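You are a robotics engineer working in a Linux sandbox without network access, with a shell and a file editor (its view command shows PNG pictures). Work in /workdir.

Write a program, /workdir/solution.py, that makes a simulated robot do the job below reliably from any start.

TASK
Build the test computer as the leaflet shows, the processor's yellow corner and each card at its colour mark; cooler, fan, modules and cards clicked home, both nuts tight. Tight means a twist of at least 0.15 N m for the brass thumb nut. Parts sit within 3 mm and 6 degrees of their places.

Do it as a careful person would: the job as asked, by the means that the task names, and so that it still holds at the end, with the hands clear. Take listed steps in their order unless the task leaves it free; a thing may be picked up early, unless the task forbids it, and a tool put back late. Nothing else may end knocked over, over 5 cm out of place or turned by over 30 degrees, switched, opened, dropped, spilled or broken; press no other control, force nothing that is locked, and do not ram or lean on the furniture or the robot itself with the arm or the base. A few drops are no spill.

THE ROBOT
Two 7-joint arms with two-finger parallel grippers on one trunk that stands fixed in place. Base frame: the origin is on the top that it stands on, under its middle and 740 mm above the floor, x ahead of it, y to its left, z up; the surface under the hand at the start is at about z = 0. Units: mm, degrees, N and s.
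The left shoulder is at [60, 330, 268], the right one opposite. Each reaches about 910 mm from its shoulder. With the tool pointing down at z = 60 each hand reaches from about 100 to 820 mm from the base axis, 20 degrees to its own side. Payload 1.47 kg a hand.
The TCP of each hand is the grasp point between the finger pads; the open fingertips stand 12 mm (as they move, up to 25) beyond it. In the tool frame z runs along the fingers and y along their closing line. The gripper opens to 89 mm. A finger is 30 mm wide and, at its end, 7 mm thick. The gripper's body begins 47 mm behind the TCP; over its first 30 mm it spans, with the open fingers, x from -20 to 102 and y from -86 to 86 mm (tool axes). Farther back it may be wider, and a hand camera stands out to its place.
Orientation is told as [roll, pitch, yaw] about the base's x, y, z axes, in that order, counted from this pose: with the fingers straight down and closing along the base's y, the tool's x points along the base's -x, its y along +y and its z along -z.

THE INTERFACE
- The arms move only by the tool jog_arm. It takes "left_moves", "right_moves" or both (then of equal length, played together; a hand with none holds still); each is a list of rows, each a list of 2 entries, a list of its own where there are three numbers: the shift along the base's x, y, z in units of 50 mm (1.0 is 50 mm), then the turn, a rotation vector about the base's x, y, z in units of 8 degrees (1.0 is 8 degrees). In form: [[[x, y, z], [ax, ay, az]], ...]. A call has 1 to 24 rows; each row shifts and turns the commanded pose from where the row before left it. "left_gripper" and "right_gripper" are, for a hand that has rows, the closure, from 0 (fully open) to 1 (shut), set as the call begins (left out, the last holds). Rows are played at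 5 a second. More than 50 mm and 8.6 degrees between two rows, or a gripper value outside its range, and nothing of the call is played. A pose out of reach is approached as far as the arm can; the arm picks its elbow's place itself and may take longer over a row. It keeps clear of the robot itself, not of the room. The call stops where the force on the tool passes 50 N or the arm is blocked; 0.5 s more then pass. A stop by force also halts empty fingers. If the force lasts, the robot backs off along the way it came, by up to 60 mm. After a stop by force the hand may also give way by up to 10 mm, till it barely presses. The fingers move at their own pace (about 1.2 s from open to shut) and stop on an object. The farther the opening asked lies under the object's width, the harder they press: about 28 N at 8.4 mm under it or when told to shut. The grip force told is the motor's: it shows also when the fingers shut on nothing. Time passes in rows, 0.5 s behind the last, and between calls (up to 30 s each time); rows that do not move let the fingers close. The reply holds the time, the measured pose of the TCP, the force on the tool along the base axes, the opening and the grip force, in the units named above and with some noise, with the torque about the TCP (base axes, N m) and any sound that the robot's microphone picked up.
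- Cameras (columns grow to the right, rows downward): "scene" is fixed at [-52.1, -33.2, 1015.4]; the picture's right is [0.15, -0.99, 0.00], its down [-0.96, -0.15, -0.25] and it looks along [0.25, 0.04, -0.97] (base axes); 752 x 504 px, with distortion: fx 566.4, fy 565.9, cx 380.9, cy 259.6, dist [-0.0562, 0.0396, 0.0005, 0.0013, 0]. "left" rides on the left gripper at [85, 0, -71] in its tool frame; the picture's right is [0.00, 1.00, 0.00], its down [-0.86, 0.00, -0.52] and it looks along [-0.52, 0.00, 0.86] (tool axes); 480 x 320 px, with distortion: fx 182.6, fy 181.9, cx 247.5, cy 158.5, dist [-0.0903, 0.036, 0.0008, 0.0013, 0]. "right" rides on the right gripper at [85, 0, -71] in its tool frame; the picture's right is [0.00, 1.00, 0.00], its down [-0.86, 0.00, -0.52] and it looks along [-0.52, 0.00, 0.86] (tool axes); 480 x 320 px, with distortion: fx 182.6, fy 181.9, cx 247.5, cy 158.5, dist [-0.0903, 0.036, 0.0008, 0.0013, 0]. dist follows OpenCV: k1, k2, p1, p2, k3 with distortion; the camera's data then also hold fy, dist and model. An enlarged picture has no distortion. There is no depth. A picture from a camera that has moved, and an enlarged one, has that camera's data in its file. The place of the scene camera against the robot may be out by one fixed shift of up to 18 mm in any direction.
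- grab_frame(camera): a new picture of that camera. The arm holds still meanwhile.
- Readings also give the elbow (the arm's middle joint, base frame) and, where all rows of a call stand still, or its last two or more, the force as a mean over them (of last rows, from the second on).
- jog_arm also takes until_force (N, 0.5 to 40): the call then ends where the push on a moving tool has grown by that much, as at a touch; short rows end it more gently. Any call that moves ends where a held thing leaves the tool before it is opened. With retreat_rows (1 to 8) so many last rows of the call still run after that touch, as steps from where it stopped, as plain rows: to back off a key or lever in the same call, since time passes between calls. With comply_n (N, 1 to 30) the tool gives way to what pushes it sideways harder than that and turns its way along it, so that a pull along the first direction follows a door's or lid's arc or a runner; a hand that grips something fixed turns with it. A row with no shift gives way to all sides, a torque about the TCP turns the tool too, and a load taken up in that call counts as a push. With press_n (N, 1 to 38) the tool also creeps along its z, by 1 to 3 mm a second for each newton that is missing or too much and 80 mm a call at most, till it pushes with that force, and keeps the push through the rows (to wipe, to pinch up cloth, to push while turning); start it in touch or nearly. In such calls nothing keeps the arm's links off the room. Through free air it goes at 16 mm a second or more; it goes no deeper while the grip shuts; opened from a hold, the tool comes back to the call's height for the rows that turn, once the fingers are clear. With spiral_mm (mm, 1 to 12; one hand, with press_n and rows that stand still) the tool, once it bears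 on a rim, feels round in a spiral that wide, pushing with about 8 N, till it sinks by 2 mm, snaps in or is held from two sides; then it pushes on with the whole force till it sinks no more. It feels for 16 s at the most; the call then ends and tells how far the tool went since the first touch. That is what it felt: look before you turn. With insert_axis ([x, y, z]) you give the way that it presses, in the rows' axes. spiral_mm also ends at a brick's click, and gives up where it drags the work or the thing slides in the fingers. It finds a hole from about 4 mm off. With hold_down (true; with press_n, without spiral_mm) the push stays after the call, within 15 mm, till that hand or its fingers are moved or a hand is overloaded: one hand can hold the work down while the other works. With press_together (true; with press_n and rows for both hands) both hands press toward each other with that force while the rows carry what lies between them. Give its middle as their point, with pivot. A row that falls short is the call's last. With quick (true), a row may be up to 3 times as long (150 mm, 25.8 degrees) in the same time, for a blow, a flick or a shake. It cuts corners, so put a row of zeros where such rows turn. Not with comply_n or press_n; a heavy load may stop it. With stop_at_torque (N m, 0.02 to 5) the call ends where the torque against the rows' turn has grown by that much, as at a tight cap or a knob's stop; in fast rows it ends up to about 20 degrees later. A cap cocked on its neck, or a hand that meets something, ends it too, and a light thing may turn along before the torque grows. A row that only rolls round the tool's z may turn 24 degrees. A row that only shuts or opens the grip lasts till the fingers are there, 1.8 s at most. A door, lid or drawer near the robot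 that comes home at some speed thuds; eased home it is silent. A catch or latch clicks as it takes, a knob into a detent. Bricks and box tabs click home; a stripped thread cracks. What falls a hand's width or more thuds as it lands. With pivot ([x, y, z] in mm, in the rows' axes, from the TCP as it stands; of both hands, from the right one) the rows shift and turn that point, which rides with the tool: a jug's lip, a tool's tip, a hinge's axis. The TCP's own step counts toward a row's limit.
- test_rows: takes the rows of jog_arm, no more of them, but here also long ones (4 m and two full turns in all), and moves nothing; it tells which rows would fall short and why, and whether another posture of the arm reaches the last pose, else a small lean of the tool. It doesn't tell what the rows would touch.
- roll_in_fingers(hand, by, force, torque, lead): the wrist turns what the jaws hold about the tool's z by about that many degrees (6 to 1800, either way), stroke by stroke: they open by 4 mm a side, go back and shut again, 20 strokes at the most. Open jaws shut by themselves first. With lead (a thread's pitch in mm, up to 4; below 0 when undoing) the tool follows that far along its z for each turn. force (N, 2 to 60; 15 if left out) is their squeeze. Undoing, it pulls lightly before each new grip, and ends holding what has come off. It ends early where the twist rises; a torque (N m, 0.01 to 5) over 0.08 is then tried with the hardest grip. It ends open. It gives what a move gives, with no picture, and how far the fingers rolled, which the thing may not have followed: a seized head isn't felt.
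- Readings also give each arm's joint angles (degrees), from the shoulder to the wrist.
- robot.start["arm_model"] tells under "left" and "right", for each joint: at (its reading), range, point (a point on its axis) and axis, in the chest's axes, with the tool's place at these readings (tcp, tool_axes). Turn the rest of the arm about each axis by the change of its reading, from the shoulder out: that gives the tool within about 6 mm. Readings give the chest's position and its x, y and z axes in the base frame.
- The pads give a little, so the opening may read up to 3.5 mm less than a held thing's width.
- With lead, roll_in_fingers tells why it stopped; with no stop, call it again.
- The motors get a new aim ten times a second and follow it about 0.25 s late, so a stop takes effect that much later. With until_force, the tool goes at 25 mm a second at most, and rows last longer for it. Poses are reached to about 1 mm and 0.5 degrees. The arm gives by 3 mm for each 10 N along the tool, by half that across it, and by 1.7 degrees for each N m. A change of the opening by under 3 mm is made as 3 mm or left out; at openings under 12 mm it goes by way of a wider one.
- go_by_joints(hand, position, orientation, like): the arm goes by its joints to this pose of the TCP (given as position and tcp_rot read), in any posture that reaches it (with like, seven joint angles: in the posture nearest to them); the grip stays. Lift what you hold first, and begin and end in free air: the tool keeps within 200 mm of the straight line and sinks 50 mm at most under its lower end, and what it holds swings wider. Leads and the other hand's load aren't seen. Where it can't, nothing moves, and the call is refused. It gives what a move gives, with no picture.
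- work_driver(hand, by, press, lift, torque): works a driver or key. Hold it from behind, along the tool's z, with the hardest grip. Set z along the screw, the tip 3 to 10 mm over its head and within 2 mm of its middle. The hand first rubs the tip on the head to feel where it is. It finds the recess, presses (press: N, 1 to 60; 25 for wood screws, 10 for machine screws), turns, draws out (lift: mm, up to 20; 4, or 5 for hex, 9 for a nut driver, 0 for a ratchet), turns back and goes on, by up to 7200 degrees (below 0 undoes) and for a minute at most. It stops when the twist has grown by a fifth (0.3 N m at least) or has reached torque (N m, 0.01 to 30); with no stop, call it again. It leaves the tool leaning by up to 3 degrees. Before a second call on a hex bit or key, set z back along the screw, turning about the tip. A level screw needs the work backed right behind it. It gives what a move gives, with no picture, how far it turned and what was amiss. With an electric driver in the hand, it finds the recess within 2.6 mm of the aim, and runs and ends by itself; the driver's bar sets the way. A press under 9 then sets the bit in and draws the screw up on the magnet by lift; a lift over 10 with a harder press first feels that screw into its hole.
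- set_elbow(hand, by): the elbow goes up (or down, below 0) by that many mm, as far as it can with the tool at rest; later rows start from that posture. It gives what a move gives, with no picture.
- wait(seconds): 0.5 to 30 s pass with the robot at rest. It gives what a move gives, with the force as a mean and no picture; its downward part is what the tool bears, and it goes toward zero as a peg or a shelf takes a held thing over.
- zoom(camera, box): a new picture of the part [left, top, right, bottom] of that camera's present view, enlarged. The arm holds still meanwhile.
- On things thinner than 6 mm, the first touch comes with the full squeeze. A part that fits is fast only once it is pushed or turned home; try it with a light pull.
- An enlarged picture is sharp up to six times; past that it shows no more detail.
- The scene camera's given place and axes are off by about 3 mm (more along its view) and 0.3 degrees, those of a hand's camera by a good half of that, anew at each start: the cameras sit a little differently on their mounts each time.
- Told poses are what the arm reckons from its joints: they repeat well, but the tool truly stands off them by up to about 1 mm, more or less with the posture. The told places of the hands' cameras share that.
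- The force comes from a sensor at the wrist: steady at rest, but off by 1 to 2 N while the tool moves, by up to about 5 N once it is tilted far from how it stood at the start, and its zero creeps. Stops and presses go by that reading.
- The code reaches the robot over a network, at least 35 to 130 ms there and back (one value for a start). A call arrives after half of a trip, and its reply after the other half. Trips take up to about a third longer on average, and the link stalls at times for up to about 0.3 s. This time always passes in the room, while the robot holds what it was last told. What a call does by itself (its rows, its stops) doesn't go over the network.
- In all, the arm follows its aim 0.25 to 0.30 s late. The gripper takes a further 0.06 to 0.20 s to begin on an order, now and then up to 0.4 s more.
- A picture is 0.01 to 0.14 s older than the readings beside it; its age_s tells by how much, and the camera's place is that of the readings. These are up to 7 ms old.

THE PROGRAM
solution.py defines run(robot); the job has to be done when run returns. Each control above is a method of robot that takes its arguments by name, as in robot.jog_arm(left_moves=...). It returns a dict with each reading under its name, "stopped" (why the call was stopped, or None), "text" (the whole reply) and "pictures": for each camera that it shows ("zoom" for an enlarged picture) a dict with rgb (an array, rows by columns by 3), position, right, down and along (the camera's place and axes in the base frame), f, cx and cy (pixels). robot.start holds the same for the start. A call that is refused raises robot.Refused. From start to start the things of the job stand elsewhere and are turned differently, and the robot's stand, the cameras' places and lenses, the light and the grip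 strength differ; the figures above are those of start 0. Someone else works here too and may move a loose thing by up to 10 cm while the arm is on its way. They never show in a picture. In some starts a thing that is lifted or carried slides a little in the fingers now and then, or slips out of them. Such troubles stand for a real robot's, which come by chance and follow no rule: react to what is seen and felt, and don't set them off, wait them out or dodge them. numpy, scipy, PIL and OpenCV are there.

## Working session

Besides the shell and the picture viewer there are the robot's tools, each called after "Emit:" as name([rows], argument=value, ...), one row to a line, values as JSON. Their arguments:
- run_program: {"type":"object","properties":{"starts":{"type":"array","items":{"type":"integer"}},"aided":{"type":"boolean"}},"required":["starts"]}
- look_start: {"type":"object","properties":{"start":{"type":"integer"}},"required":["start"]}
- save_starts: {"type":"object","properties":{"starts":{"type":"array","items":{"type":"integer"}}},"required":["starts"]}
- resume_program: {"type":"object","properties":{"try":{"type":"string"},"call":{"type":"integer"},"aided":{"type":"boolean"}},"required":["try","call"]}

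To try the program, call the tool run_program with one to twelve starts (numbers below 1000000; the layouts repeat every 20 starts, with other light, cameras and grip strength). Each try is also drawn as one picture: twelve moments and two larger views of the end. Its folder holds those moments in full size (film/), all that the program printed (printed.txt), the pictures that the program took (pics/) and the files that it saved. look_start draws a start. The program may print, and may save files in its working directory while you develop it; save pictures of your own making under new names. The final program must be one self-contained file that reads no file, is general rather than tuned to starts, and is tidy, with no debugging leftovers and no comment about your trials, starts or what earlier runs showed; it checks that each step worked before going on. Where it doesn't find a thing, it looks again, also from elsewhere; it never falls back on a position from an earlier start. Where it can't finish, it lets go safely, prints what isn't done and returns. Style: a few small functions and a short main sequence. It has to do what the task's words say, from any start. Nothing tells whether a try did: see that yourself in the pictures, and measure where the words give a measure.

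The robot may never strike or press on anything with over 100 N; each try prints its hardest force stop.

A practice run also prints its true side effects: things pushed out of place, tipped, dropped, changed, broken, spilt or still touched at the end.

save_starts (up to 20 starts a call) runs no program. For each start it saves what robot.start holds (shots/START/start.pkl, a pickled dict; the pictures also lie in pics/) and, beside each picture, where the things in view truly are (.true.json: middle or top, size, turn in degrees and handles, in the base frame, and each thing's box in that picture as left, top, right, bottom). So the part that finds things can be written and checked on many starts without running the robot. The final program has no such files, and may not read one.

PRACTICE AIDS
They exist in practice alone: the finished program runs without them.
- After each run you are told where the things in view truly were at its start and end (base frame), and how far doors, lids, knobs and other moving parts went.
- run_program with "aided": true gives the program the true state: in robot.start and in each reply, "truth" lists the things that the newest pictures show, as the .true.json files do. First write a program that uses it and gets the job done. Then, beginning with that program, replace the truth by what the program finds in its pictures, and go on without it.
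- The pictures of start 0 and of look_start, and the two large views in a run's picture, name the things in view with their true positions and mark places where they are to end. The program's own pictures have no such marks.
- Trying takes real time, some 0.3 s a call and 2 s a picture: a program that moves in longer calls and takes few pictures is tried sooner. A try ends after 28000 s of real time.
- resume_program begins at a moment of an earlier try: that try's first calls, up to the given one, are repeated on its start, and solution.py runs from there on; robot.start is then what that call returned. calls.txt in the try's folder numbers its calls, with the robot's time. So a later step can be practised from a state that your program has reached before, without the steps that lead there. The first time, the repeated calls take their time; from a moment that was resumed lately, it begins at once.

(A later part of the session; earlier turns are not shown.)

```bash
cd /workdir; cat src/g_finding*
```

```text
# ---------------------------------------------------------------- finding the things

MAP = np.dstack(np.mgrid[0:620:4, -600:600:4]).astype(float)    # places on the table
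GREEN, BLUE = (100, 175, 0.15), (185, 230, 0.15)                # from and to which hue, and the least saturation
PAINTS = {PROCESSOR: (245, 350, 0.06), REGULATOR: (20, 65, 0.25), MEMORY: GREEN, NUT: (20, 65, 0.25)}
BOARD_TURNS = [np.outer(range(-40, 41, 20), (0, 1, 0)), 180 * np.eye(3)] * 2    # a board looks much alike after these
LIKELY, CLEAR = 0.1, 0.35                                       # how surely a loose part is recognised


def measure(room, thing, views, doubt, pivot=None):
    """Corrects the thing's pose from the views; tells how surely it was there, or 0."""
    pivot = frame(thing.middle) if pivot is None else pivot
    match = fit(thing.shape, views, Guess(thing.pose, pivot, doubt), room.solids(thing))
    if match.share > SURE:
        thing.set(match.pose, thing.base)
    return match.share * (match.share > SURE)


def measure_waiting(room, part, views, doubt):
    """Measures a part that waits to be picked; a board may lean either way in its slot."""
    if part.base in room.arms:
        return measure(room, part, views, (doubt, 1, 1, 0.5, doubt + 1, 2 * doubt), part.pose @ frame(part.kind.core))
    if part.kind.is_board and part.base:
        return measure(room, part, views, (doubt / 1.5, doubt / 1.5, 0.3, 0.2, 3, doubt / 3), part.pose @ part.foot)
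    askew = 2 if len(views) > 1 and not part.base else 0.3
    return measure(room, part, views, (doubt, doubt, askew, askew / 2, askew / 2, doubt))


def overlook(room):
    """Parks the arms and takes a wide view from each."""
    for thing in room.chassis, *room.holders:
        if thing.found:
            thing.place = upright(*thing.place[:2, 3], 0, yaw_of(thing.place))
    for arm in sorted(room.arms, key=lambda arm: arm.pose[1, 3] * arm.chain.mirror):
        arm.park()
    return {arm: arm.look_round((300, -170 * arm.chain.mirror, 0)) for arm in room.arms}


def nearest_first(room, point):
    return sorted(room.arms, key=lambda arm: np.linalg.norm(arm.pose[:3, 3] - point))


def balanced(view):
    """The view's picture without its colour cast."""
    return (view.rgb * 128 / view.grey).astype(np.float32)


def has_hue(rgb, hues):
    hue, saturation, _ = cv2.split(cv2.cvtColor(rgb, cv2.COLOR_RGB2HSV))
    return (hues[0] < hue) & (hue < hues[1]) & (saturation > hues[2])


def mapped(view, picture, height):
    """A picture of the view laid out on the map, as if all that it shows were at this height."""
    spots = view.project(np.dstack([MAP, np.full(MAP.shape[:2], height)])).astype(np.float32)
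    return cv2.remap(picture.astype(np.float32), spots, None, cv2.INTER_LINEAR)


def rectangles(views, hues, plate, count):
    """Poses in which a plate, given as a box, best covers what has these hues."""
    mask = np.max([mapped(view, has_hue(balanced(view), hues), plate[2] + plate[5]) for view in views], 0)
    around, scores = np.dstack(np.mgrid[-180:181:4, -180:181:4]), []
    for yaw in range(0, 180, 3):
        out = (np.abs(around @ upright(0, 0, 0, yaw)[:2, :2]) - plate[3:5]).max(2)
        scores.append(cv2.filter2D(mask, -1, 2. * (out < 0) - (out < 12), borderType=cv2.BORDER_CONSTANT))
    scores = np.array(scores)
    for _ in range(count):
        turn, *cell = np.unravel_index(scores.argmax(), scores.shape)
        scores[:, np.linalg.norm(MAP - MAP[*cell], axis=2) < 170] = 0
        for quarter in range(4):
            yield upright(*MAP[*cell], 0, 3 * turn + 90 * quarter) @ frame(-plate[:3] * (1, 1, 0))


def locate(room, thing, wide):
    """Finds the chassis or a holder, where it was or else by its colour."""
    def check(arm):
        view = arm.look(thing.pose[:3, 3], 170)
        seen = measure(room, thing, [view], (3, 3, 3, 0.1, 0.1, 1.5))
        thing.place = upright(*view.ground(view.project(thing.pose[:3, 3]), 0), yaw_of(thing.pose))
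        return seen

    if thing.found and check(nearest_first(room, thing.middle)[0]):
        return
    loaded = Shape(thing.shape.boxes, [thing.shape.edges] + [
        turned(part.shape.edges[::3], part.place) for part in room.parts if part.base is thing])
    plate = (GREEN, CHASSIS.boxes[1], 1) if thing is room.chassis else (BLUE, thing.shape.boxes[0], 2)
    matches = [fit(loaded, [wide[nearest_first(room, pose[:3, 3])[0]]], Guess(pose, pose, (6, 6, 3, 0.1, 0.1, 3)), [])
               for pose in rectangles(wide.values(), *plate)]
    thing.place = max(matches, key=lambda match: match.share).pose
    if not any(map(check, nearest_first(room, thing.middle))):
        thing.place = NOWHERE
        raise Trouble(f'the {thing.name} is not to be seen')


def sharp(view):
    """Where the view has clear edges."""
    smooth = np.log(cv2.GaussianBlur(balanced(view), (0, 0), 0.8) + 20)
    return cv2.morphologyEx(smooth, cv2.MORPH_GRADIENT, np.ones((3, 3))).max(2) > 0.2


def locate_leaflet(room, wide):
    """Takes the nearest long edge across the far side of the table for the leaflet's foot."""
    edges = np.max([mapped(view, sharp(view) & ~view.cover(room.solids(), 6), 0) for view in wide.values()], 0)
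    points, lines = MAP[(edges > 0.3) & (MAP[..., 0] > 360)], [(600, 0, 0)]
    for yaw in range(-10, 11):
        counts = np.bincount((points @ (1, np.tan(np.radians(yaw))) // 4).astype(int))
        lines += [(4 * k, yaw, counts[k]) for k in np.flatnonzero(counts > 45)[:3]]
    nearest = min(lines)[0]
    room.put_leaflet(*max((line for line in lines if line[0] < nearest + 30), key=lambda line: line[2] - line[0] / 2)[:2])


def main_colour(views, points, solids):
    """Which of red, green and blue (0, 1 or 2) the points show most."""
    colours = np.concatenate([view.colours(points[view.shows(points, solids)]) for view in views])
    if len(colours) < 3:
        raise Trouble('a colour is not to be seen')
    return np.median(colours - colours.mean(1, keepdims=True), 0).argmax()


def read_marks(room):
    middles = [apply(room.chassis.pose, (*mark.mean(0), 15.5)) for mark in MARKS]
    views = [arm.look(middles[1], 150) for arm in room.arms]
    for view in views:
        seen = fit(CHASSIS, [view], Guess(room.chassis.pose, room.chassis.pose, (3, 3, 0.3, 0.1, 0.1, 0.5)), [])
        view.move(room.chassis.pose @ inv(seen.pose))
    spread = np.c_[np.r_[circle(0, 0, 2), circle(0, 0, 4)], np.zeros(24)]
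    marks = {main_colour(views, middle + spread, room.solids()): seat for middle, seat in zip(middles, CARD_SEATS)}
    if len(marks) < 3:
        raise Trouble('the colour marks cannot be told apart')
    room.marks = marks


def changes(view, before):
    """Where the view differs from an earlier one from about the same place."""
    spots = np.dstack(np.meshgrid(*map(np.arange, view.rgb.shape[1::-1])))
    source = before.project(view.ground(spots, 15)).astype(np.float32)
    now, then = (np.log(cv2.GaussianBlur(rgb, (0, 0), 0.7) + 30) for rgb in (
        balanced(view), cv2.remap(balanced(before), source, None, cv2.INTER_LINEAR, borderMode=cv2.BORDER_REPLICATE)))
    return np.maximum(now - cv2.dilate(then, np.ones((3, 3))), cv2.erode(then, np.ones((3, 3))) - now).max(2) > 0.15


def unexplained(room, view, before):
    """Where the view shows something that is not accounted for."""
    colours = cv2.GaussianBlur(balanced(view), (0, 0), 1)
    odd = (sharp(view) | has_hue(colours, (70, 350, 0.12))) & ~view.cover(room.obstacles(), 3)
    for holder in room.holders:
        bare = view.cover([(holder.pose, holder.shape.boxes[:1])], -3) & ~view.cover(room.solids(holder), 5)
        odd |= bare & ~has_hue(colours, BLUE)
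    if before:
        odd |= changes(view, before)
    filled = cv2.morphologyEx(odd.astype(np.uint8), cv2.MORPH_CLOSE, np.ones((5, 5)))
    return cv2.morphologyEx(filled, cv2.MORPH_OPEN, np.ones((5, 5)))


def suspects(room, view, before):
    """The places and radii of the things in the view that are not accounted for."""
    blobs = cv2.dilate(unexplained(room, view, before), np.ones((7, 7)))
    for contour in cv2.findContours(blobs, cv2.RETR_EXTERNAL, cv2.CHAIN_APPROX_SIMPLE)[0]:
        middle, radius = cv2.minEnclosingCircle(view.ground(contour[:, 0], 15)[:, :2].astype(np.float32))
        if 0 < middle[0] < 640 and abs(middle[1]) < 620:
            yield np.r_[middle, 15], radius - 6


def likeness(view, shape, pose):
    """How well what lies within the outline stands out and has the thing's own colour or grain, from 0 to 1."""
    def share(mask):
        return (mask & inside).sum() / max(inside.sum(), 1)

    inside, distinct = view.cover([(pose, shape.boxes)], -1), contrast(view, shape, pose)
    if shape is COOLER:
        distinct = max(distinct, share(sharp(view)))
    return distinct ** 2 * (min(share(has_hue(balanced(view), PAINTS[shape])) / 0.3, 1) if shape in PAINTS else 1)


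def recognise(room, part, views, place, reach=1):
    """How surely the part lies near the place, in any way, from 0 to 1; and its likeliest pose."""
    shape, solids, slack, eye = part.shape, room.solids(part), 1 + part.shape.radius / 15, views[0].eye
    twins = [other.middle for other in room.parts if other.shape is shape and other is not part]

    def refit(pose, views):
        pivot = frame(apply(pose, shape.middle) - eye) @ views[0].camera
        pose, share, least = fit(shape, views, Guess(pose, pivot, (slack, slack, 6, 7, 7, 7)), solids)
        sight = unit(apply(pose, shape.middle) - eye)
        alone = all(np.linalg.norm(np.cross(twin - eye, sight)) > 9 for twin in twins)
        looks = (share + least) / 2 * np.mean([likeness(view, shape, pose) for view in views])
        sunk = -distance_to(solids + [TABLE], apply(pose, shape.skin)).min() * (len(views) > 1)
        return alone * part.steadiness(pose) * np.interp(sunk, (4, 11), (1, 0.4)) * looks, pose

    columns = np.c_[circle(*place[:2], 0.6 * shape.radius), np.zeros(12)] + np.arange(8, 30)[:, None, None] * UP
    bed = part.bed if part.found else 8 + np.median((distance_to(solids, columns) < 2).sum(0))
    poses = likely_poses(shape, views[0], place, reach * (5 + 7 * slack), bed)
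    poses = [pose for _, pose in sorted((refit(pose, views[:1]) for pose in poses), key=by_worth)[-8:]]
    best = max((refit(pose, views) for pose in poses + [part.pose] * int(part.found)), key=by_worth)
    for turns in BOARD_TURNS if part.kind.is_board else ():
        poses = [best[1] @ frame(part.kind.core, turn) @ frame(-part.kind.core) for turn in turns]
        best = max(best, *(refit(pose, views) for pose in poses), key=by_worth)
    return best


def put_at_rest(room, part, pose, view, doubt=12):
    """Takes this for the loose part's pose: on what lies under it, and the right way round of those that look alike."""
    middle = apply(pose, part.shape.middle)
    if part.shape is BAR and tilt_of(pose) > 90:
        pose = pose @ frame((0, 0, 8), (180, 0, 0))
    if part.shape is REGULATOR and wrong_face(pose, view):
        pose = pose @ upright(0, 0, 0, 180)
    if tilt_of(pose) < 7:
        pose = upright(*middle, yaw_of(pose)) @ frame(-part.shape.middle)
    points, away = apply(pose, part.shape.hull), unit(middle - view.eye)
    steps, solids = np.linspace(-doubt, doubt, 97), near(room.solids(part) + [TABLE], middle, part.shape.radius + 15)
    gaps = np.array([distance_to(solids, points + step * away).min() for step in steps])
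    part.set(frame(steps[(np.abs(gaps) + 0.1 * np.abs(steps)).argmin()] * away) @ pose, None)
    if part.shape is NUT:
        part.place = part.pose @ upright(0, 0, 0, np.degrees(np.arctan2(pose[2, 1], pose[2, 0])))
    if part.shape is PROCESSOR and tilt_of(pose) < 60:
        part.place = part.pose @ upright(0, 0, 0, 90 * yellow_corner(part, view))


def wrong_face(pose, view):
    """Whether the regulator clearly shows its bare back where this pose has its row of components, or the reverse."""
    row, bare = (view.colours(apply(pose, np.linspace((0, -28, z), (0, 28, z))))[:, 0] for z in (-26, -7))
    facing_eye = unit(apply(inv(pose), view.eye))[0]
    return abs(facing_eye) > 0.5 and (facing_eye < 0) != (np.mean(row < 0.7 * bare) > 0.2)


def yellow_corner(part, view):
    """By how many quarter turns the processor's yellow corner is off the one where it is taken to be."""
    patch = np.c_[circle(-17.3, -17.3, 1.2), np.full(12, 2.6)]
    corners = [view.colours(apply(part.pose @ upright(0, 0, 0, 90 * k), patch)) for k in range(4)]
    return np.argmax([np.median(colours[:, 1] - colours[:, 2]) for colours in corners])


def search_from(room, part, wide, before):
    """Looks closer at what these wide views show, the likeliest first; tells whether the part is there."""
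    last = room.holders[0].middle if part.last_seen is None else part.last_seen
    places = [] if part.last_seen is None else [(200, 1, nearest_first(room, last)[0], np.r_[last[:2], 20])]
    for arm, view in wide.items():
        for place, radius in suspects(room, view, before.get(arm)):
            size = np.exp(-abs(np.log(max(radius, 1) / part.shape.radius)))
            far = np.linalg.norm(place - last) / 2 + np.linalg.norm(place - view.eye)
            if size > 0.35:
                places.append((far - 400 * size, min(1.5 * size, 1), arm, place))
    best = LIKELY, None, None
    for _, size, arm, place in sorted(places, key=by_worth)[:10]:
        view = arm.look(place, max(85, part.shape.radius + 25))
        worth, pose = recognise(room, part, [view], place)
        in_vain = sum(np.linalg.norm(apply(pose, part.shape.middle) - old) < 25 for old in part.missed_at)
        best = max(best, (worth * size * 0.6 ** in_vain, pose, view), key=by_worth)
        if best[0] > CLEAR:
            break
    if best[2]:
        put_at_rest(room, part, *best[1:])
    if best[0] > CLEAR:
        room.wall = min(room.wall, part.middle[1] - 35)
    return part.found


def search_elsewhere(room, part):
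    """Looks for the part from other places than where the arms are parked."""
    for arm, (x, y) in itertools.product(room.arms, ((300, 0), (380, -200), (380, 200), (480, -60))):
        try:
            arm.go(upright(x, y * arm.chain.mirror, 420, 180) @ DOWN)
        except Trouble:
            continue
        found = search_from(room, part, {arm: arm.look_round(arm.pose[:3, 3] * (0.85, 1, 0))}, {})
        arm.park()
        if found:
            return
    raise Trouble('it is not to be seen')


def survey(room):
    """Finds the chassis, the holders, the leaflet and the parts that wait to be fitted."""
    for arm in room.arms:
        if arm.mount is arm.told_mount and arm.gap > OPEN - 1:
            arm.calibrate()
    wide = overlook(room)
    for thing in room.chassis, *room.holders:
        locate(room, thing, wide)
    locate_leaflet(room, wide)
    if not room.marks:
        read_marks(room)
    waiting = [part for part in room.parts if part.base not in (room.chassis, *room.arms)]
    for part in waiting:
        if not part.found or not any(is_there(room, arm, part) for arm in nearest_first(room, part.middle)):
            part.lose()
    for part in sorted(waiting, key=lambda part: (part.shape is NUT, part.shape is COOLER)):
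        if not part.found:
            search_from(room, part, wide, room.before)


def is_there(room, arm, part):
    view = arm.look(part.middle, max(85, part.shape.radius + 25))
    if not measure_waiting(room, part, [view], 3):
        return False
    if part.shape is PROCESSOR and yellow_corner(part, view):
        put_at_rest(room, part, part.pose, view)
    return True


def inspect(room, part):
    """Finds out from close by just how a loose part lies."""
    def choices():
        points, solids = apply(part.pose, random.choice(part.shape.skin, 60)), room.obstacles(part)
        for arm, yaw, back in itertools.product(room.arms, range(0, 360, 45), (30, -40, 120)):
            hover = upright(*part.middle[:2], 175 + part.shape.radius, yaw) @ DOWN @ frame((back, 0, 0))
            posture, margin = arm.posture_for([hover])
            hidden = hidden_by(solids, (hover @ arm.mount)[:3, 3], points + 2 * UP).mean()
            yield margin - abs(back - 30) / 8 - 30 * hidden + random.uniform(0, 8), arm, hover, posture

    worth, arm, hover, posture = max(choices(), key=by_worth)
    if worth < -40:
        raise Trouble('it is out of reach')
    arm.travel(posture, hover)
    arm.grip(OPEN)
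    views, = arm.look_twice(part.middle, part.shape.radius + 40)
    worth, pose = recognise(room, part, views, part.middle)
    if worth < CLEAR:    # it may have rolled or toppled
        worth, pose = max((worth, pose), recognise(room, part, views, part.middle, 2.3), key=by_worth)
    if worth < LIKELY:
        part.missed_at.append(part.middle)
        raise Trouble('it is not where it was')
    put_at_rest(room, part, pose, views[0], 4)
```

```bash
cd /workdir; cat src/h_taking*
```

```text
# ---------------------------------------------------------------- taking the parts

LEANS = range(-30, 76, 5)    # about the closing line; above 0 the hand's camera is on the upper side
TIP, SHUT_TIPS = fingertip(0) * UP, block(0, 0, 15, 7, fingertip(0) - 41, fingertip(0))[None]


def holds(arm, width):
    return max(0.87 * width - 2, 0.7) < arm.gap < width + 3


def leaning(heading, roll, lean):
    """A tool's turn from the bearing and slope of its closing line, and its lean about that line."""
    return frame(turn=(0, 0, heading - 90)) @ frame(turn=(roll, 0, 0)) @ DOWN @ frame(turn=(0, lean, 0))


def pinches(part):
    """Grips across any side of a loose part. The deep, central ones from which it can be righted are worth most."""
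    kind, pose, bed, radius = part.kind, part.pose, part.bed, part.shape.radius
    for axis in random.choice(np.flatnonzero(kind.widths), 6000):
        spin = upright(0, 0, 0, random.uniform(0, 360) if part.shape is NUT else 0)
        line, width = (pose @ spin)[:3, axis] * random.choice((-1, 1)), kind.widths[axis]
        askew, lean, tip = random.choice((0, random.uniform(-22, 22))), random.uniform(-32, 65), fingertip(width)
        roll = np.degrees(np.arcsin(line[2].clip(-1, 1))) + askew
        if abs(roll) > 45:
            continue
        tool = frame(apply(pose, kind.core)) @ leaning(np.degrees(np.arctan2(line[1], line[0])), roll, lean)
        tool = tool @ frame((random.normal() * (0.35 * radius + 3), 0, 15 - tip))
        tool = backed(tool, max(bed + 1.5 - lowest(tool, width + 5), 0) + max(random.normal() * 0.4 * radius, 0))
        x, y, z = apply(inv(tool) @ pose, part.shape.hull).T
        between, pressed = y[(np.abs(x) < 17) & (z < tip + 1)], y[(np.abs(x) < 12) & (z < tip - 2)]
        if len(pressed) and np.ptp(pressed) > 0.8 * width and np.ptp(between) < width + 5 and z.min() > -44:
            grip = inv(pose) @ tool @ frame((0, (between.min() + between.max()) / 2, 0))
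            x, _, z = apply(inv(grip), part.shape.middle)
            pitch, sideways = np.degrees([np.arctan2(grip[2, 0], -grip[2, 2]), np.arcsin(grip[2, 1].clip(-1, 1))])
            left = 0 if kind.is_board else max(LEANS[0] - pitch, pitch - 55, abs(sideways))
            worth = 3 * min(tip - z, 12) - abs(x) + 1.5 * x * grip[2, 0] - left - 0.1 * abs(pitch) * (not kind.is_board)
            yield worth - 0.2 * abs(lean) - abs(askew) - 0.5 * abs(roll), grip


def edge_grips(part):
    """Grips on a lying board that leave the other hand room: from end to end, or across it to one side.

    A level hand gets its tips down beside the board; one that is at the board's slant needs room under it.
    """
    kind, far = part.kind, min(38, part.shape.boxes[0, 4] - 11)
    places = [(2, aside, abs(aside) / 2) for aside in {-far, -22, 22, far}] + [(1, 0, 30)] * bool(kind.widths[1])
    for (axis, aside, worth), line, lean in itertools.product(places, (-1, 1), (0, -15, 15)):
        x, y, z = line * part.pose[:3, axis]
        width, slant = kind.widths[axis], np.degrees(np.arcsin(np.clip(z, -1, 1)))
        for roll, depth in (0, width / 2 * abs(z)), (slant, 4):
            tips = frame(apply(part.pose, kind.core + (0, aside, 0))) @ leaning(np.degrees(np.arctan2(y, x)), roll, lean)
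            if abs(slant) < 44:
                tool = tips @ frame((0, 0, depth + 4 * bool(lean) - fingertip(width)))
                yield worth - abs(lean) - abs(slant - roll) - abs(roll) / 3, inv(part.pose) @ tool


def grips_beside(part, held):
    """The grips for fitting a board that keep clear of a hand that holds it so."""
    hand, fingers = [(held, hand_boxes(part.kind.width_in(held)))], hand_skin(20, 8)
    return [(worth, grip) for worth, grip in part.kind.grips() if distance_to(hand, apply(grip, fingers)).min() > 3]


def room_onward(room, arm, part, grip):
    """The room at the seat for this grip, or for the other hand if the part has to be passed to it."""
    if not part.kind.is_edgewise(grip):
        return best_seat(room, arm, part, grip)[0]
    return 25 * any(best_seat(room, room.other(arm), part, second)[0] > 0 for _, second in grips_beside(part, grip))


def best_grip(room, part, grips, arms, for_seat=True):
    """The arm, grip and first posture that leave most room at the part, and at its seat if it is to go there."""
    best, pose = (-1e3, None), part.gripped_pose
    for worth, grip in sorted(grips, key=by_worth, reverse=True):
        if worth < best[0]:
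            break
        shut = 5 + 10 * room.hand_room(pose @ grip, part.kind.width_in(grip) + 2, part)
        for arm in arms:
            failures = sum(arm is other and alike(pose @ grip, tool) for other, tool in part.failed)
            most = worth - 0.02 * abs(pose[1, 3] - arm.chain.points[0, 1]) - 12 * failures
            needed = max(25 + best[0] - most, TOO_TIGHT)
            if needed < min(25, shut):
                margin, posture = approach(room, arm, part, pose, grip)
                if for_seat and margin > needed:
                    margin = min(margin, room_onward(room, arm, part, grip))
                if margin > needed:
                    best = most + min(margin, shut, 25) - 25, (arm, grip, posture)
    return best[1]


def reach_for(room, part, arm, grip, posture):
    """Closes in on the part, looking again at each stage, till the fingers are round it."""
    def tool():
        pads = part.gripped_pose @ grip @ PAD
        plumb = deeper and tilt_of(pads @ DOWN) < 5
        return (upright(*pads[:3, 3], yaw_of(pads @ DOWN)) @ DOWN if plumb else pads) @ inv(PAD)

    views, seen, deeper = [], 0, 8 * part.kind.is_edgewise(grip)    # down till they touch beside a lying board
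    note('pick', arm.side, 'tilt', tilt_of(part.pose), 'tool tilt', tilt_of(tool() @ DOWN), 'mid', apply(inv(grip), part.shape.middle)) #DEV
    arm.travel(posture, above(backed(tool(), 50), part, inv(grip)))
    arm.grip(part.kind.opening_for(grip))
    clear = min(apply(part.pose, part.shape.skin)[:, 2].max() + 12 - lowest(tool(), arm.gap), 50)
    for span, doubt in (40, 3), (5, 1):
        views.append(arm.look(part.middle, part.shape.span + span))
        before, seen = seen, measure_waiting(room, part, views, doubt)
        if seen <= 0.6 * before:
            raise Trouble('it is not where it was')
        arm.glide(backed(tool(), clear), until_force=8)
    arm.glide(backed(tool(), 3 + deeper / 2), within=0.7, until_force=6)
    if arm.touch(backed(tool(), -deeper)) > 2.5 + deeper:
        raise Trouble('the fingers met something')
    if deeper:
        note('edge', (inv(tool()) @ arm.pose)[:3, 3], arm.force) #DEV
        arm.jog(backed(arm.pose, fingertip(part.kind.width_in(grip)) - fingertip(arm.gap) - 2))


def pick(room, part, arm, grip, posture):
    part.failed.append((arm, part.gripped_pose @ grip))
    reach_for(room, part, arm, grip, posture)
    arm.grip(0)
    place = frame((inv(arm.pose) @ part.gripped_pose @ grip)[:3, 3] * (1, 0, 1)) @ inv(grip)
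    if part.kind.is_edgewise(grip) and arm.gap < 6:    # it may have tipped up between the pads
        place = inv(part.kind.grip(-part.kind.widths[2], -90 * np.sign(grip[1, 0]), aside=grip[1, 3]))
    if not holds(arm, part.kind.width_in(inv(place))):
        if part.base in room.holders:
            part.set(part.pose, None)
        raise Trouble('the fingers missed it')
    part.failed.pop()
    part.base, part.place = arm, place


def free_spots(room, part):
    """Places on the table with much room round them and in easy reach of both hands, each after its worth."""
    spots = MAP[35:115:5, 50:251:5].reshape(-1, 2) @ np.eye(2, 3) + 5 * UP
    free = distance_to(room.obstacles(part), spots) - part.shape.radius
    away = np.linalg.norm(spots[:, None, :2] - [arm.chain.points[0, :2] for arm in room.arms], axis=2)
    worth = np.minimum(free, 70) - 0.3 * np.maximum(np.abs(away - 480) - 170, 0).sum(1) - 1e3 * (free < 15)
    for _ in range(8):
        best = worth.argmax()
        yield worth[best], spots[best] * (1, 1, 0)
        worth[np.linalg.norm(spots - spots[best], axis=1) < 50] -= 100


def lay_down(room, arm, part):
    """Sets the held part on a free place of the table: a board as flat as the hand can, any other as upright."""
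    def choices():
        spots = list(free_spots(room, part))
        for lean, roll in itertools.product(LEANS, (0, -40, 40)):
            tool = leaning(90, roll, lean)
            pose = tool @ part.place
            bottom = apply(pose, part.shape.hull)[:, 2].min()
            drop = max(bottom + 1.5 - lowest(tool, arm.gap), 0)
            tilt = np.degrees(np.arccos(min(abs(pose[2, 0]), 1))) if part.kind.is_board else tilt_of(pose)
            tool = frame(-apply(pose, part.shape.middle) * (1, 1, 0) + (drop - bottom) * UP) @ tool
            for (worth, spot), yaw in itertools.product(spots, range(0, 360, 30)):
                yield worth / 3 - tilt - drop - 0.1 * abs(lean) - 0.4 * abs(roll), upright(*spot, yaw) @ tool

    for _, tool in sorted(choices(), key=by_worth, reverse=True):
        margin, posture = approach(room, arm, part, tool @ part.place, inv(part.place))
        if margin > 12:
            break
    else:
        raise Trouble('there is no room to set it down')
    note('lay', tool[:3, 3], 'tool tilt', tilt_of(tool @ DOWN), 'part tilt', tilt_of(tool @ part.place), 'margin', margin) #DEV
    arm.travel(posture, above(backed(tool, 50), part, part.place))
    if not arm.jog(backed(tool, 25), until_force=6):
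        arm.touch(backed(tool, -3), 2.5)
    part.set(part.pose, None)
    arm.grip(arm.gap + 12)
    arm.rise()


def hand_over(room, giver, part):
    """Passes a board that is held by its edges to the other hand, which takes its faces; else lays it down."""
    held, mirror = inv(part.place), giver.chain.mirror
    slant = frame(turn=(-45 * mirror, 0, 0)) @ upright(0, 0, 0, 90 * mirror * np.sign(held[0, 2]))
    meetings = [upright(340, 0, 290, yaw) @ slant @ held for yaw in (0, -15, 15, -30, 30)]
    margin, meeting = max(((min(giver.posture_for([tool])[1], 20), tool) for tool in meetings), key=by_worth)
    if margin > 0:
        giver.go(meeting)
    choice = margin > 0 and best_grip(room, part, grips_beside(part, held), [room.other(giver)])
    if not choice:
        return lay_down(room, giver, part)
    try:
        pick(room, part, *choice)
        part.ready = True
    except Trouble as trouble:
        print(f'{part.name}: {trouble}')
    idle = room.other(part.base)
    idle.grip(idle.gap + 14)
    idle.jog(idle.aim @ frame((0, 0, -110)), 15)
    idle.park()
    if not part.ready:
        lay_down(room, giver, part)


def pushes(room, part):
    """Pushes that take a loose part toward where there is more room: worth, the tool's pose, and the shift."""
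    solids, radius, bed = near(room.obstacles(part) + [TABLE], part.middle, 200), part.shape.radius, part.bed
    points, middle = apply(part.pose, part.shape.skin), part.middle
    funnel = np.concatenate([np.c_[circle(*middle[:2], 0.7 * radius + 8 + height / 2), np.full(12, bed + height)]
                             for height in (4, 25, 50, 80)])
    for heading in range(0, 360, 15):
        lane = upright(*middle[:2], 0, heading)
        shifts, (x, y, z) = np.arange(0, 51, 5)[:, None] * lane[:3, 0], apply(inv(lane) @ part.pose, part.shape.hull).T
        sunk = (distance_to(solids, points + 2.5 * UP + shifts[:, None]) < 0).sum(1)
        shifts = shifts[:np.argmax(np.r_[sunk > sunk[0] + 1, True]) + 1]
        worths = np.minimum(distance_to(solids, funnel + shifts[:, None]), 20).mean(1) + np.arange(len(shifts)) / 4
        worths -= np.linalg.norm(middle + shifts - (330, 0, 0), axis=1) / 20
        for _ in range(60):
            tool = leaning(random.uniform(0, 360), *random.normal(size=2) * (12, 15))
            aside, height = random.normal() * 0.3 * radius, bed + max(0.5, random.uniform(-0.3, 0.8) * (z.max() - bed))
            tool[1:3, 3] = aside - fingertip(0) * tool[1, 2], height - lowest(tool, 0)
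            hand, met = apply(tool, hand_skin(0, 30)), (np.abs(y - aside) < 20) & (z > height)
            overlap = -distance_to([(tool, SHUT_TIPS)], np.c_[np.full(len(y), apply(tool, TIP)[0]), y, z]).min()
            if overlap > 0.5 and met.any():
                tool[0, 3] = x[met].min() - 2.5 - hand[hand[:, 2] < z.max() + 5, 0].max()
                free = distance_to(solids, apply(lane @ tool, hand_skin(0)) + shifts[:, None]).min(1) > 0
                steps = np.argmin(np.r_[free, False]) - 1
                if steps > 1:
                    worth = worths[steps] + 1.5 * min(overlap, 4) - abs(aside) / 10 - tilt_of(tool @ DOWN) / 20
                    yield worth, lane @ tool, shifts[steps]


def push(room, part, choices):
    """Makes the best of these pushes for which an arm has room, with its shut fingertips."""
    def untried_worth(choice):
        return choice[0] - 2 * sum(alike(choice[1], tool) for _, tool in part.failed)

    for (_, tool, shift), arm in itertools.product(sorted(choices, key=untried_worth, reverse=True), room.arms):
        way = [frame(share * shift) @ tool for share in (0, 0.5, 1)]
        if all(room.hand_room(pose, 0, part) > 0 for pose in way):
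            posture, margin = arm.posture_for([above(tool), *way, above(way[-1])])
            if margin > 5:
                break
    else:
        raise Trouble('no hand can get at it')
    note('push', arm.side, shift, 'tool tilt', tilt_of(tool @ DOWN), 'z', lowest(tool, 0) - part.bed) #DEV
    part.failed.append((arm, tool))
    arm.travel(posture, above(tool))
    arm.grip(0)
    arm.glide(raised(tool, 10), until_force=6)
    arm.touch(raised(tool, -1.5), 2.5)
    start = arm.pose
    arm.jog(frame(shift) @ arm.aim, 3, until_force=5)
    arm.jog(frame(-2 * unit(shift)) @ arm.aim)
    part.set(frame((arm.pose - start)[:3, 3] * (1, 1, 0)) @ part.pose, part.base)
    note('pushed', (arm.pose - start)[:3, 3]) #DEV
    arm.rise()


def is_stuck(room, part):
    """Whether a loose part has something over it, or has withstood the last two tries."""
    way = apply(part.pose, part.shape.skin) + np.arange(25, 100, 3)[:, None, None] * UP
    in_slot = part.kind.is_board and tilt_of(part.pose) < 7
    return not in_slot and (len(part.failed) % 3 == 2 or distance_to(room.solids(part), way).min() < -2.5)


def fetch(room, part):
    """Picks the part up, if possible in a grip in which it can be fitted; failing that, pushes it elsewhere."""
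    if not part.found:
        search_elsewhere(room, part)
    if part.base is None:
        inspect(room, part)
    wide, is_board = overlook(room), part.kind.is_board
    room.before = room.before or wide
    if part.base is None and is_stuck(room, part):
        return push(room, part, pushes(room, part))
    choice = tilt_of(part.pose) < (60 if is_board else 30) and best_grip(room, part, part.kind.grips(), room.arms)
    part.ready = bool(choice)
    choice = choice or is_board and best_grip(room, part, edge_grips(part), room.arms)
    choice = choice or best_grip(room, part, pinches(part), room.arms, for_seat=False)
    if not choice:
        return push(room, part, pushes(room, part) if part.base is None else [])
    pick(room, part, *choice)
    part.base.rise()
    if not holds(part.base, part.kind.width_in(inv(part.place))):
        raise Trouble('it slipped out')


def take(room, part):
    """Gets the part into a hand, in a grip in which it can be fitted; first rights, moves or passes it if need be."""
    for _ in range(9):
        if part.base not in room.arms:
            fetch(room, part)
        elif part.ready:
            return
        elif part.kind.is_edgewise(inv(part.place)):
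            hand_over(room, part.base, part)
        else:
            lay_down(room, part.base, part)
    raise Trouble('it cannot be got into a good grip')
```

```bash
cd /workdir; cat src/i_fitting* src/j_main*
```

```text
# ---------------------------------------------------------------- fitting the parts

SLIDES = (1.5, 0.3, 1.5, 0.3, 2, 0.3), (4, 0.3, 7, 0.3, 4, 0.3), (5, 0.3, 7, 0.3, 14, 0.3)    # in the fingers
TWIST = 0.22    # N m, for the nuts


def measure_held(part, views, fingers):
    """Corrects the part's place in the fingers, where it may have slid."""
    best, weights = Match(None, SURE - 0.05, 0), (1, 0.03, 1, 8, 1, 0.03) if part.kind.is_board else 1
    for doubt in SLIDES:
        match = fit(part.shape, views, Guess(fingers @ part.place, fingers @ PAD, np.array(doubt) * weights), [])
        best = match if match.share > best.share + 0.05 else best
        if best.share > 0.75:
            break
    if best.pose is None:
        raise Trouble('it is not seen in the fingers')
    part.place = inv(fingers) @ best.pose
    if part.kind.is_board:
        tilt = np.degrees(np.arcsin(part.place[1, 2]))
        note('tilt', tilt) #DEV
        part.place = PAD @ frame(turn=(-tilt, 0, 0)) @ inv(PAD) @ part.place


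def show(room, arm, part):
    """Shows a board to the other hand's camera, since its own sees it edge on; a card's colour tells its seat."""
    mirror = arm.chain.mirror
    arm.go(upright(330, 30 * mirror, 290, 180 - 17.4 * mirror) @ DOWN)
    view = room.other(arm).look(apply(arm.pose, (0, 0, 28)), part.shape.radius + 15)
    fingers, share, _ = fit(FINGER_BACKS, [view], Guess(arm.pose, arm.pose, (1.5, 0.01, 1.5, 0.01, 0.01, 0.01)), [])
    if share < SURE:
        raise Trouble('the fingers are not to be seen')
    view.hand = [(fingers, hand_boxes(arm.gap))]
    measure_held(part, [view], fingers)
    if part.shape is CARD:
        pose, faces = fingers @ part.place, np.mgrid[-1:2:2, -50:51:10, -54:0:6].reshape(3, -1).T
        part.seat = room.marks[main_colour([view], apply(pose, faces), [(pose, CARD.boxes)])]


def stud_offset(room, arm, part):
    """By how much the part's stud, or the one nearer to the camera, stands off its place on the chassis."""
    tips = [room.chassis.pose @ upright(*stud, 118) for stud in STUDS if abs(stud[0] - part.seat[0]) < 100]
    tip = min(tips, key=lambda tip: np.linalg.norm((tip - arm.pose @ arm.mount)[:3, 3]))
    pose, share, _ = fit(STUD, [arm.look(tip[:3, 3], 25)], Guess(tip, tip, (1.5, 1.5, 0.2, 0.01, 0.01, 0.01)), [])
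    return frame((inv(tip) @ pose)[:3, 3] * (share > 0.6))


def line_up(room, arm, part, aside):
    """Brings the part to just over its seat, measuring both on the way; gives the seat, and the tool's pose for it."""
    def seated():
        return room.chassis.pose @ seat @ inv(part.place) @ frame((0, aside, 0))

    if part.kind.is_board:
        show(room, arm, part)
    margin, posture, seat = best_seat(room, arm, part, inv(part.place))
    note('seat', margin, yaw_of(seat)) #DEV
    if margin < 2 * TOO_TIGHT:
        if not part.kind.is_board:
            lay_down(room, arm, part)
        raise Trouble('its seat cannot be reached in this grip')
    arm.travel(posture, above(backed(seated(), 50), part, part.place))
    if not measure(room, room.chassis, *arm.look_twice(apply(room.chassis.pose, part.seat), 110), (2.5, 2.5, 1.5, 0.1, 0.1, 1)):
        raise Trouble('the chassis is not where it was')
    if not part.kind.is_board:
        measure_held(part, [arm.look(part.middle, part.shape.span + 10)], arm.pose)
    if part.shape in (BAR, NUT):
        seat = stud_offset(room, arm, part) @ seat
    arm.glide(above(seated(), part, part.place), within=2)
    arm.glide(raised(seated(), part.kind.entry + 10), until_force=8)
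    view = arm.look(apply(room.chassis.pose, part.seat), 75)
    if len(view.edges(CHASSIS, room.chassis.pose, room.solids(room.chassis))[0]) > 40:
        measure(room, room.chassis, [view], (0.3, 0.3, 0.2, 0.05, 0.05, 0.1))
    if not part.kind.is_board:
        measure_held(part, [view], arm.pose)
    arm.glide(raised(seated(), part.kind.entry + 2), within=0.5, until_force=6)
    return seat, seated()


def touches(arm, part, seated):
    """Lowers the part over its seat, then over places round it; gives each time how high it came to rest."""
    for x, y in (0, 0), *circle(0, 0, 1.2, 4), *circle(0, 0, 2.2, 8):
        arm.glide(frame((x, y, part.kind.entry + 2)) @ seated, 4, within=0.5)
        arm.touch(frame((x, y, -4)) @ seated)
        note('touch', arm.pose[2, 3] - seated[2, 3]) #DEV
        yield arm.pose[2, 3] - seated[2, 3]


def click_in(arm, part, seated):
    """Presses the part home, and with it what has come loose under it. Pins must first slip in under a light push."""
    entered = seated[2, 3] + (20 if part.kind.is_board else 3.5)
    for _ in touches(arm, part, seated):
        if arm.pose[2, 3] > entered:
            arm.bear_down(12, entered)
            note('pressed', (inv(seated) @ arm.pose)[:3, 3], arm.force) #DEV
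            arm.ease()
        if arm.pose[2, 3] < entered + 0.5:
            arm.bear_down(part.kind.force, seated[2, 3] - 4, 6 * part.kind.is_board)
            arm.ease()
            break
    note('press', arm.room.clicks, (inv(seated) @ arm.pose)[:3, 3]) #DEV
    return arm.room.clicks > 0


def feel_in(arm, part, seated):
    """Lowers the part till it, or the fingers, come to rest on more than a rim."""
    sunk = any(height < 7.5 for height in touches(arm, part, seated))
    arm.ease()
    return sunk


def start_thread(arm, part, seated):
    """Feels the nut onto its stud and turns it under a light push; a light pull shows whether the thread took it."""
    unloaded = arm.force
    height = arm.touch(raised(seated, 0))
    arm.feel_round()
    note('touch', height, 'sank to', (inv(seated) @ arm.pose)[:3, 3]) #DEV
    start = arm.aim
    arm.twist(STROKE, press_n=6)
    arm.relax()
    for _ in range(5):
        arm.jog(raised(arm.aim, 2), 1)
        note('pull', arm.force - unloaded) #DEV
        if unloaded[2] - arm.force[2] > 3.5:
            arm.ease()
            arm.grip(part.kind.width + 10)
            arm.jog(start)
            return True
    return False


def put(room, part):
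    """Puts the held part in its place and lets go of it."""
    arm, insert = part.base, click_in if part.kind.force else start_thread if part.shape is NUT else feel_in
    for aside in (0, 1.3, -1.3) if part.kind.is_board else (0, 0):    # a board may stand on the lip of its slot
        seat, seated = line_up(room, arm, part, aside)
        if insert(arm, part, seated):
            part.base, part.place = room.chassis, seat
            arm.grip(part.kind.width + 8)
            return arm
        arm.rise()
    if not part.kind.is_board:
        lay_down(room, arm, part)
    raise Trouble('it did not go in')


def return_to(room, part):
    """Brings a hand back over a part that is on its seat; its fingers go round a nut."""
    _, grip = next(part.kind.grips())
    _, posture, seat, arm = max(((*best_seat(room, arm, part, grip), arm) for arm in room.arms), key=by_worth)
    arm.travel(posture, above(backed(room.chassis.pose @ seat @ grip, 50), part, inv(grip)))
    if part.shape is NUT:
        part.place = seat
        if not measure(room, part, *arm.look_twice(part.middle, 45), (2, 2, 5, 0.3, 0.3, 0.1)):
            part.lose()
            raise Trouble('it is not on its stud')
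        reach_for(room, part, arm, raised(grip, 3), posture)
        part.place = seat
    return arm


def tighten(part, arm):
    """Runs the nut down its stud, stroke by stroke, till it bears the twist without turning."""
    start = upright(*arm.pose[:2, 3], part.pose[2, 3] + 6.5 + fingertip(part.kind.width), yaw_of(arm.pose @ DOWN)) @ DOWN
    for _ in range(30):
        arm.glide(start, within=2)
        arm.yield_through([STILL] * 4, gap=0, comply_n=2)
        tight = holds(arm, part.kind.width) and arm.twist(STROKE, stop_at_torque=TWIST)
        note('T', arm.reply[arm.side + '_wrist_torque']) #DEV
        arm.play([STILL], part.kind.width + 8)
        if tight:
            return
    raise Trouble('it does not get tight')


def nudges(room, part):
    """Pushes on the lid of a processor that lies on the rim of its socket, from the side on which it rides up."""
    wanted = part.seat - part.place[:3, 3] + 30 * part.place[:3, 2]
    for heading, turn in itertools.product(range(0, 360, 90), (0, 180)):
        way = upright(0, 0, 0, heading)[:3, 0]
        tips = frame(apply(part.place, -23.5 * way + 3 * UP)) @ leaning(heading + turn, 0, 0)
        shift = way * (5 + max((part.seat - part.place[:3, 3]) @ way, 0))
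        yield wanted @ way, room.chassis.pose @ raised(tips, fingertip(0)), room.chassis.pose[:3, :3] @ shift


def check_seat(room, part, arm):
    """Measures a part that has been let go against the chassis, from the same two places."""
    for _ in range(5):
        arm.grip(OPEN)
        wide, close = arm.look_twice(part.middle, 110, part.shape.span + 15)
        seen = measure(room, room.chassis, wide, (1, 1, 0.3, 0.05, 0.05, 0.5))
        seen = seen and measure(room, part, close, (2.5, 2.5, 1.5, 2, 2, 2))
        off, most_off, most_tilt = part.place[:3, 3] - part.seat, *((2, 1.6) if part.shape is PROCESSOR else (3, 3))
        note('check', off, tilt_of(part.place), yaw_of(part.place)) #DEV
        if seen and np.abs(off[:2]).max() < most_off and abs(off[2]) < 2 and tilt_of(part.place) < most_tilt:
            return
        if not seen or part.shape is not PROCESSOR:
            break
        push(room, part, nudges(room, part))
    if part.shape is not NUT:
        part.set(part.pose, None)
    raise Trouble('it does not sit right')


# ---------------------------------------------------------------- the job

PATIENCE = 20    # troubles with one kind of part


def draw_back(room):
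    """Sees what the hands still hold, and lifts them clear of the work."""
    for arm in room.arms:
        arm.call('wait', seconds=0.5)
        arm.aim, load = arm.pose, arm.load()
        if load and not holds(arm, load.kind.width_in(inv(load.place))):
            seat = room.chassis.pose @ upright(*load.seat)
            if load.shape is NUT and np.linalg.norm((load.pose - seat)[:2, 3]) < 12:    # it may be on its stud
                load.set(seat, room.chassis)
            else:
                load.lose()
        if not arm.load() and arm.gap < OPEN - 10:
            arm.grip(arm.gap + 10)
        arm.rise()


def install(room, part):
    if part.shape is PROCESSOR and part.base is None and alike(part.pose, room.chassis.pose @ upright(*part.seat)):
        part.set(part.pose, room.chassis)
    if part.base is room.chassis:
        arm = return_to(room, part)
    else:
        take(room, part)
        arm = put(room, part)
    if part.shape is NUT:
        tighten(part, arm)
    arm.rise()
    if not part.kind.force:
        check_seat(room, part, arm)


def persist(room, parts):
    """Installs parts of one kind, in any order. After any trouble it looks at everything afresh and tries again."""
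    troubles, troubled = 0, False
    while parts and troubles < PATIENCE:
        try:
            if troubled:
                draw_back(room)
                if parts[0].base is None:
                    parts[0].lose()
            if troubled or not room.marks:
                survey(room)
            if troubled and parts[0].base in (None, *room.holders):
                parts.append(parts.pop(0))    # another one may be in its way
            troubled = False
            install(room, parts[0])
            parts.pop(0).done, room.clicks, room.before = True, 0, {}
        except (Trouble, room.robot.Refused) as trouble:
            print(f'{parts[0].name}: {trouble}')
            troubles, troubled = troubles + 1, True
    return not parts


def finish(room):
    """Sets down what a hand still holds and takes both hands away from the work."""
    try:
        draw_back(room)
        for arm in room.arms:
            if arm.load():
                lay_down(room, arm, arm.load())
            arm.park()
    except (Trouble, room.robot.Refused) as trouble:
        print(f'While drawing back: {trouble}')


def run(robot):
    room = Room(robot)
    built = all(persist(room, [part for part in room.parts if part.name == name]) for name in KINDS)
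    finish(room)
    print('The computer is built.' if built else 'Not done: ' + ', '.join(p.name for p in room.parts if not p.done))
```

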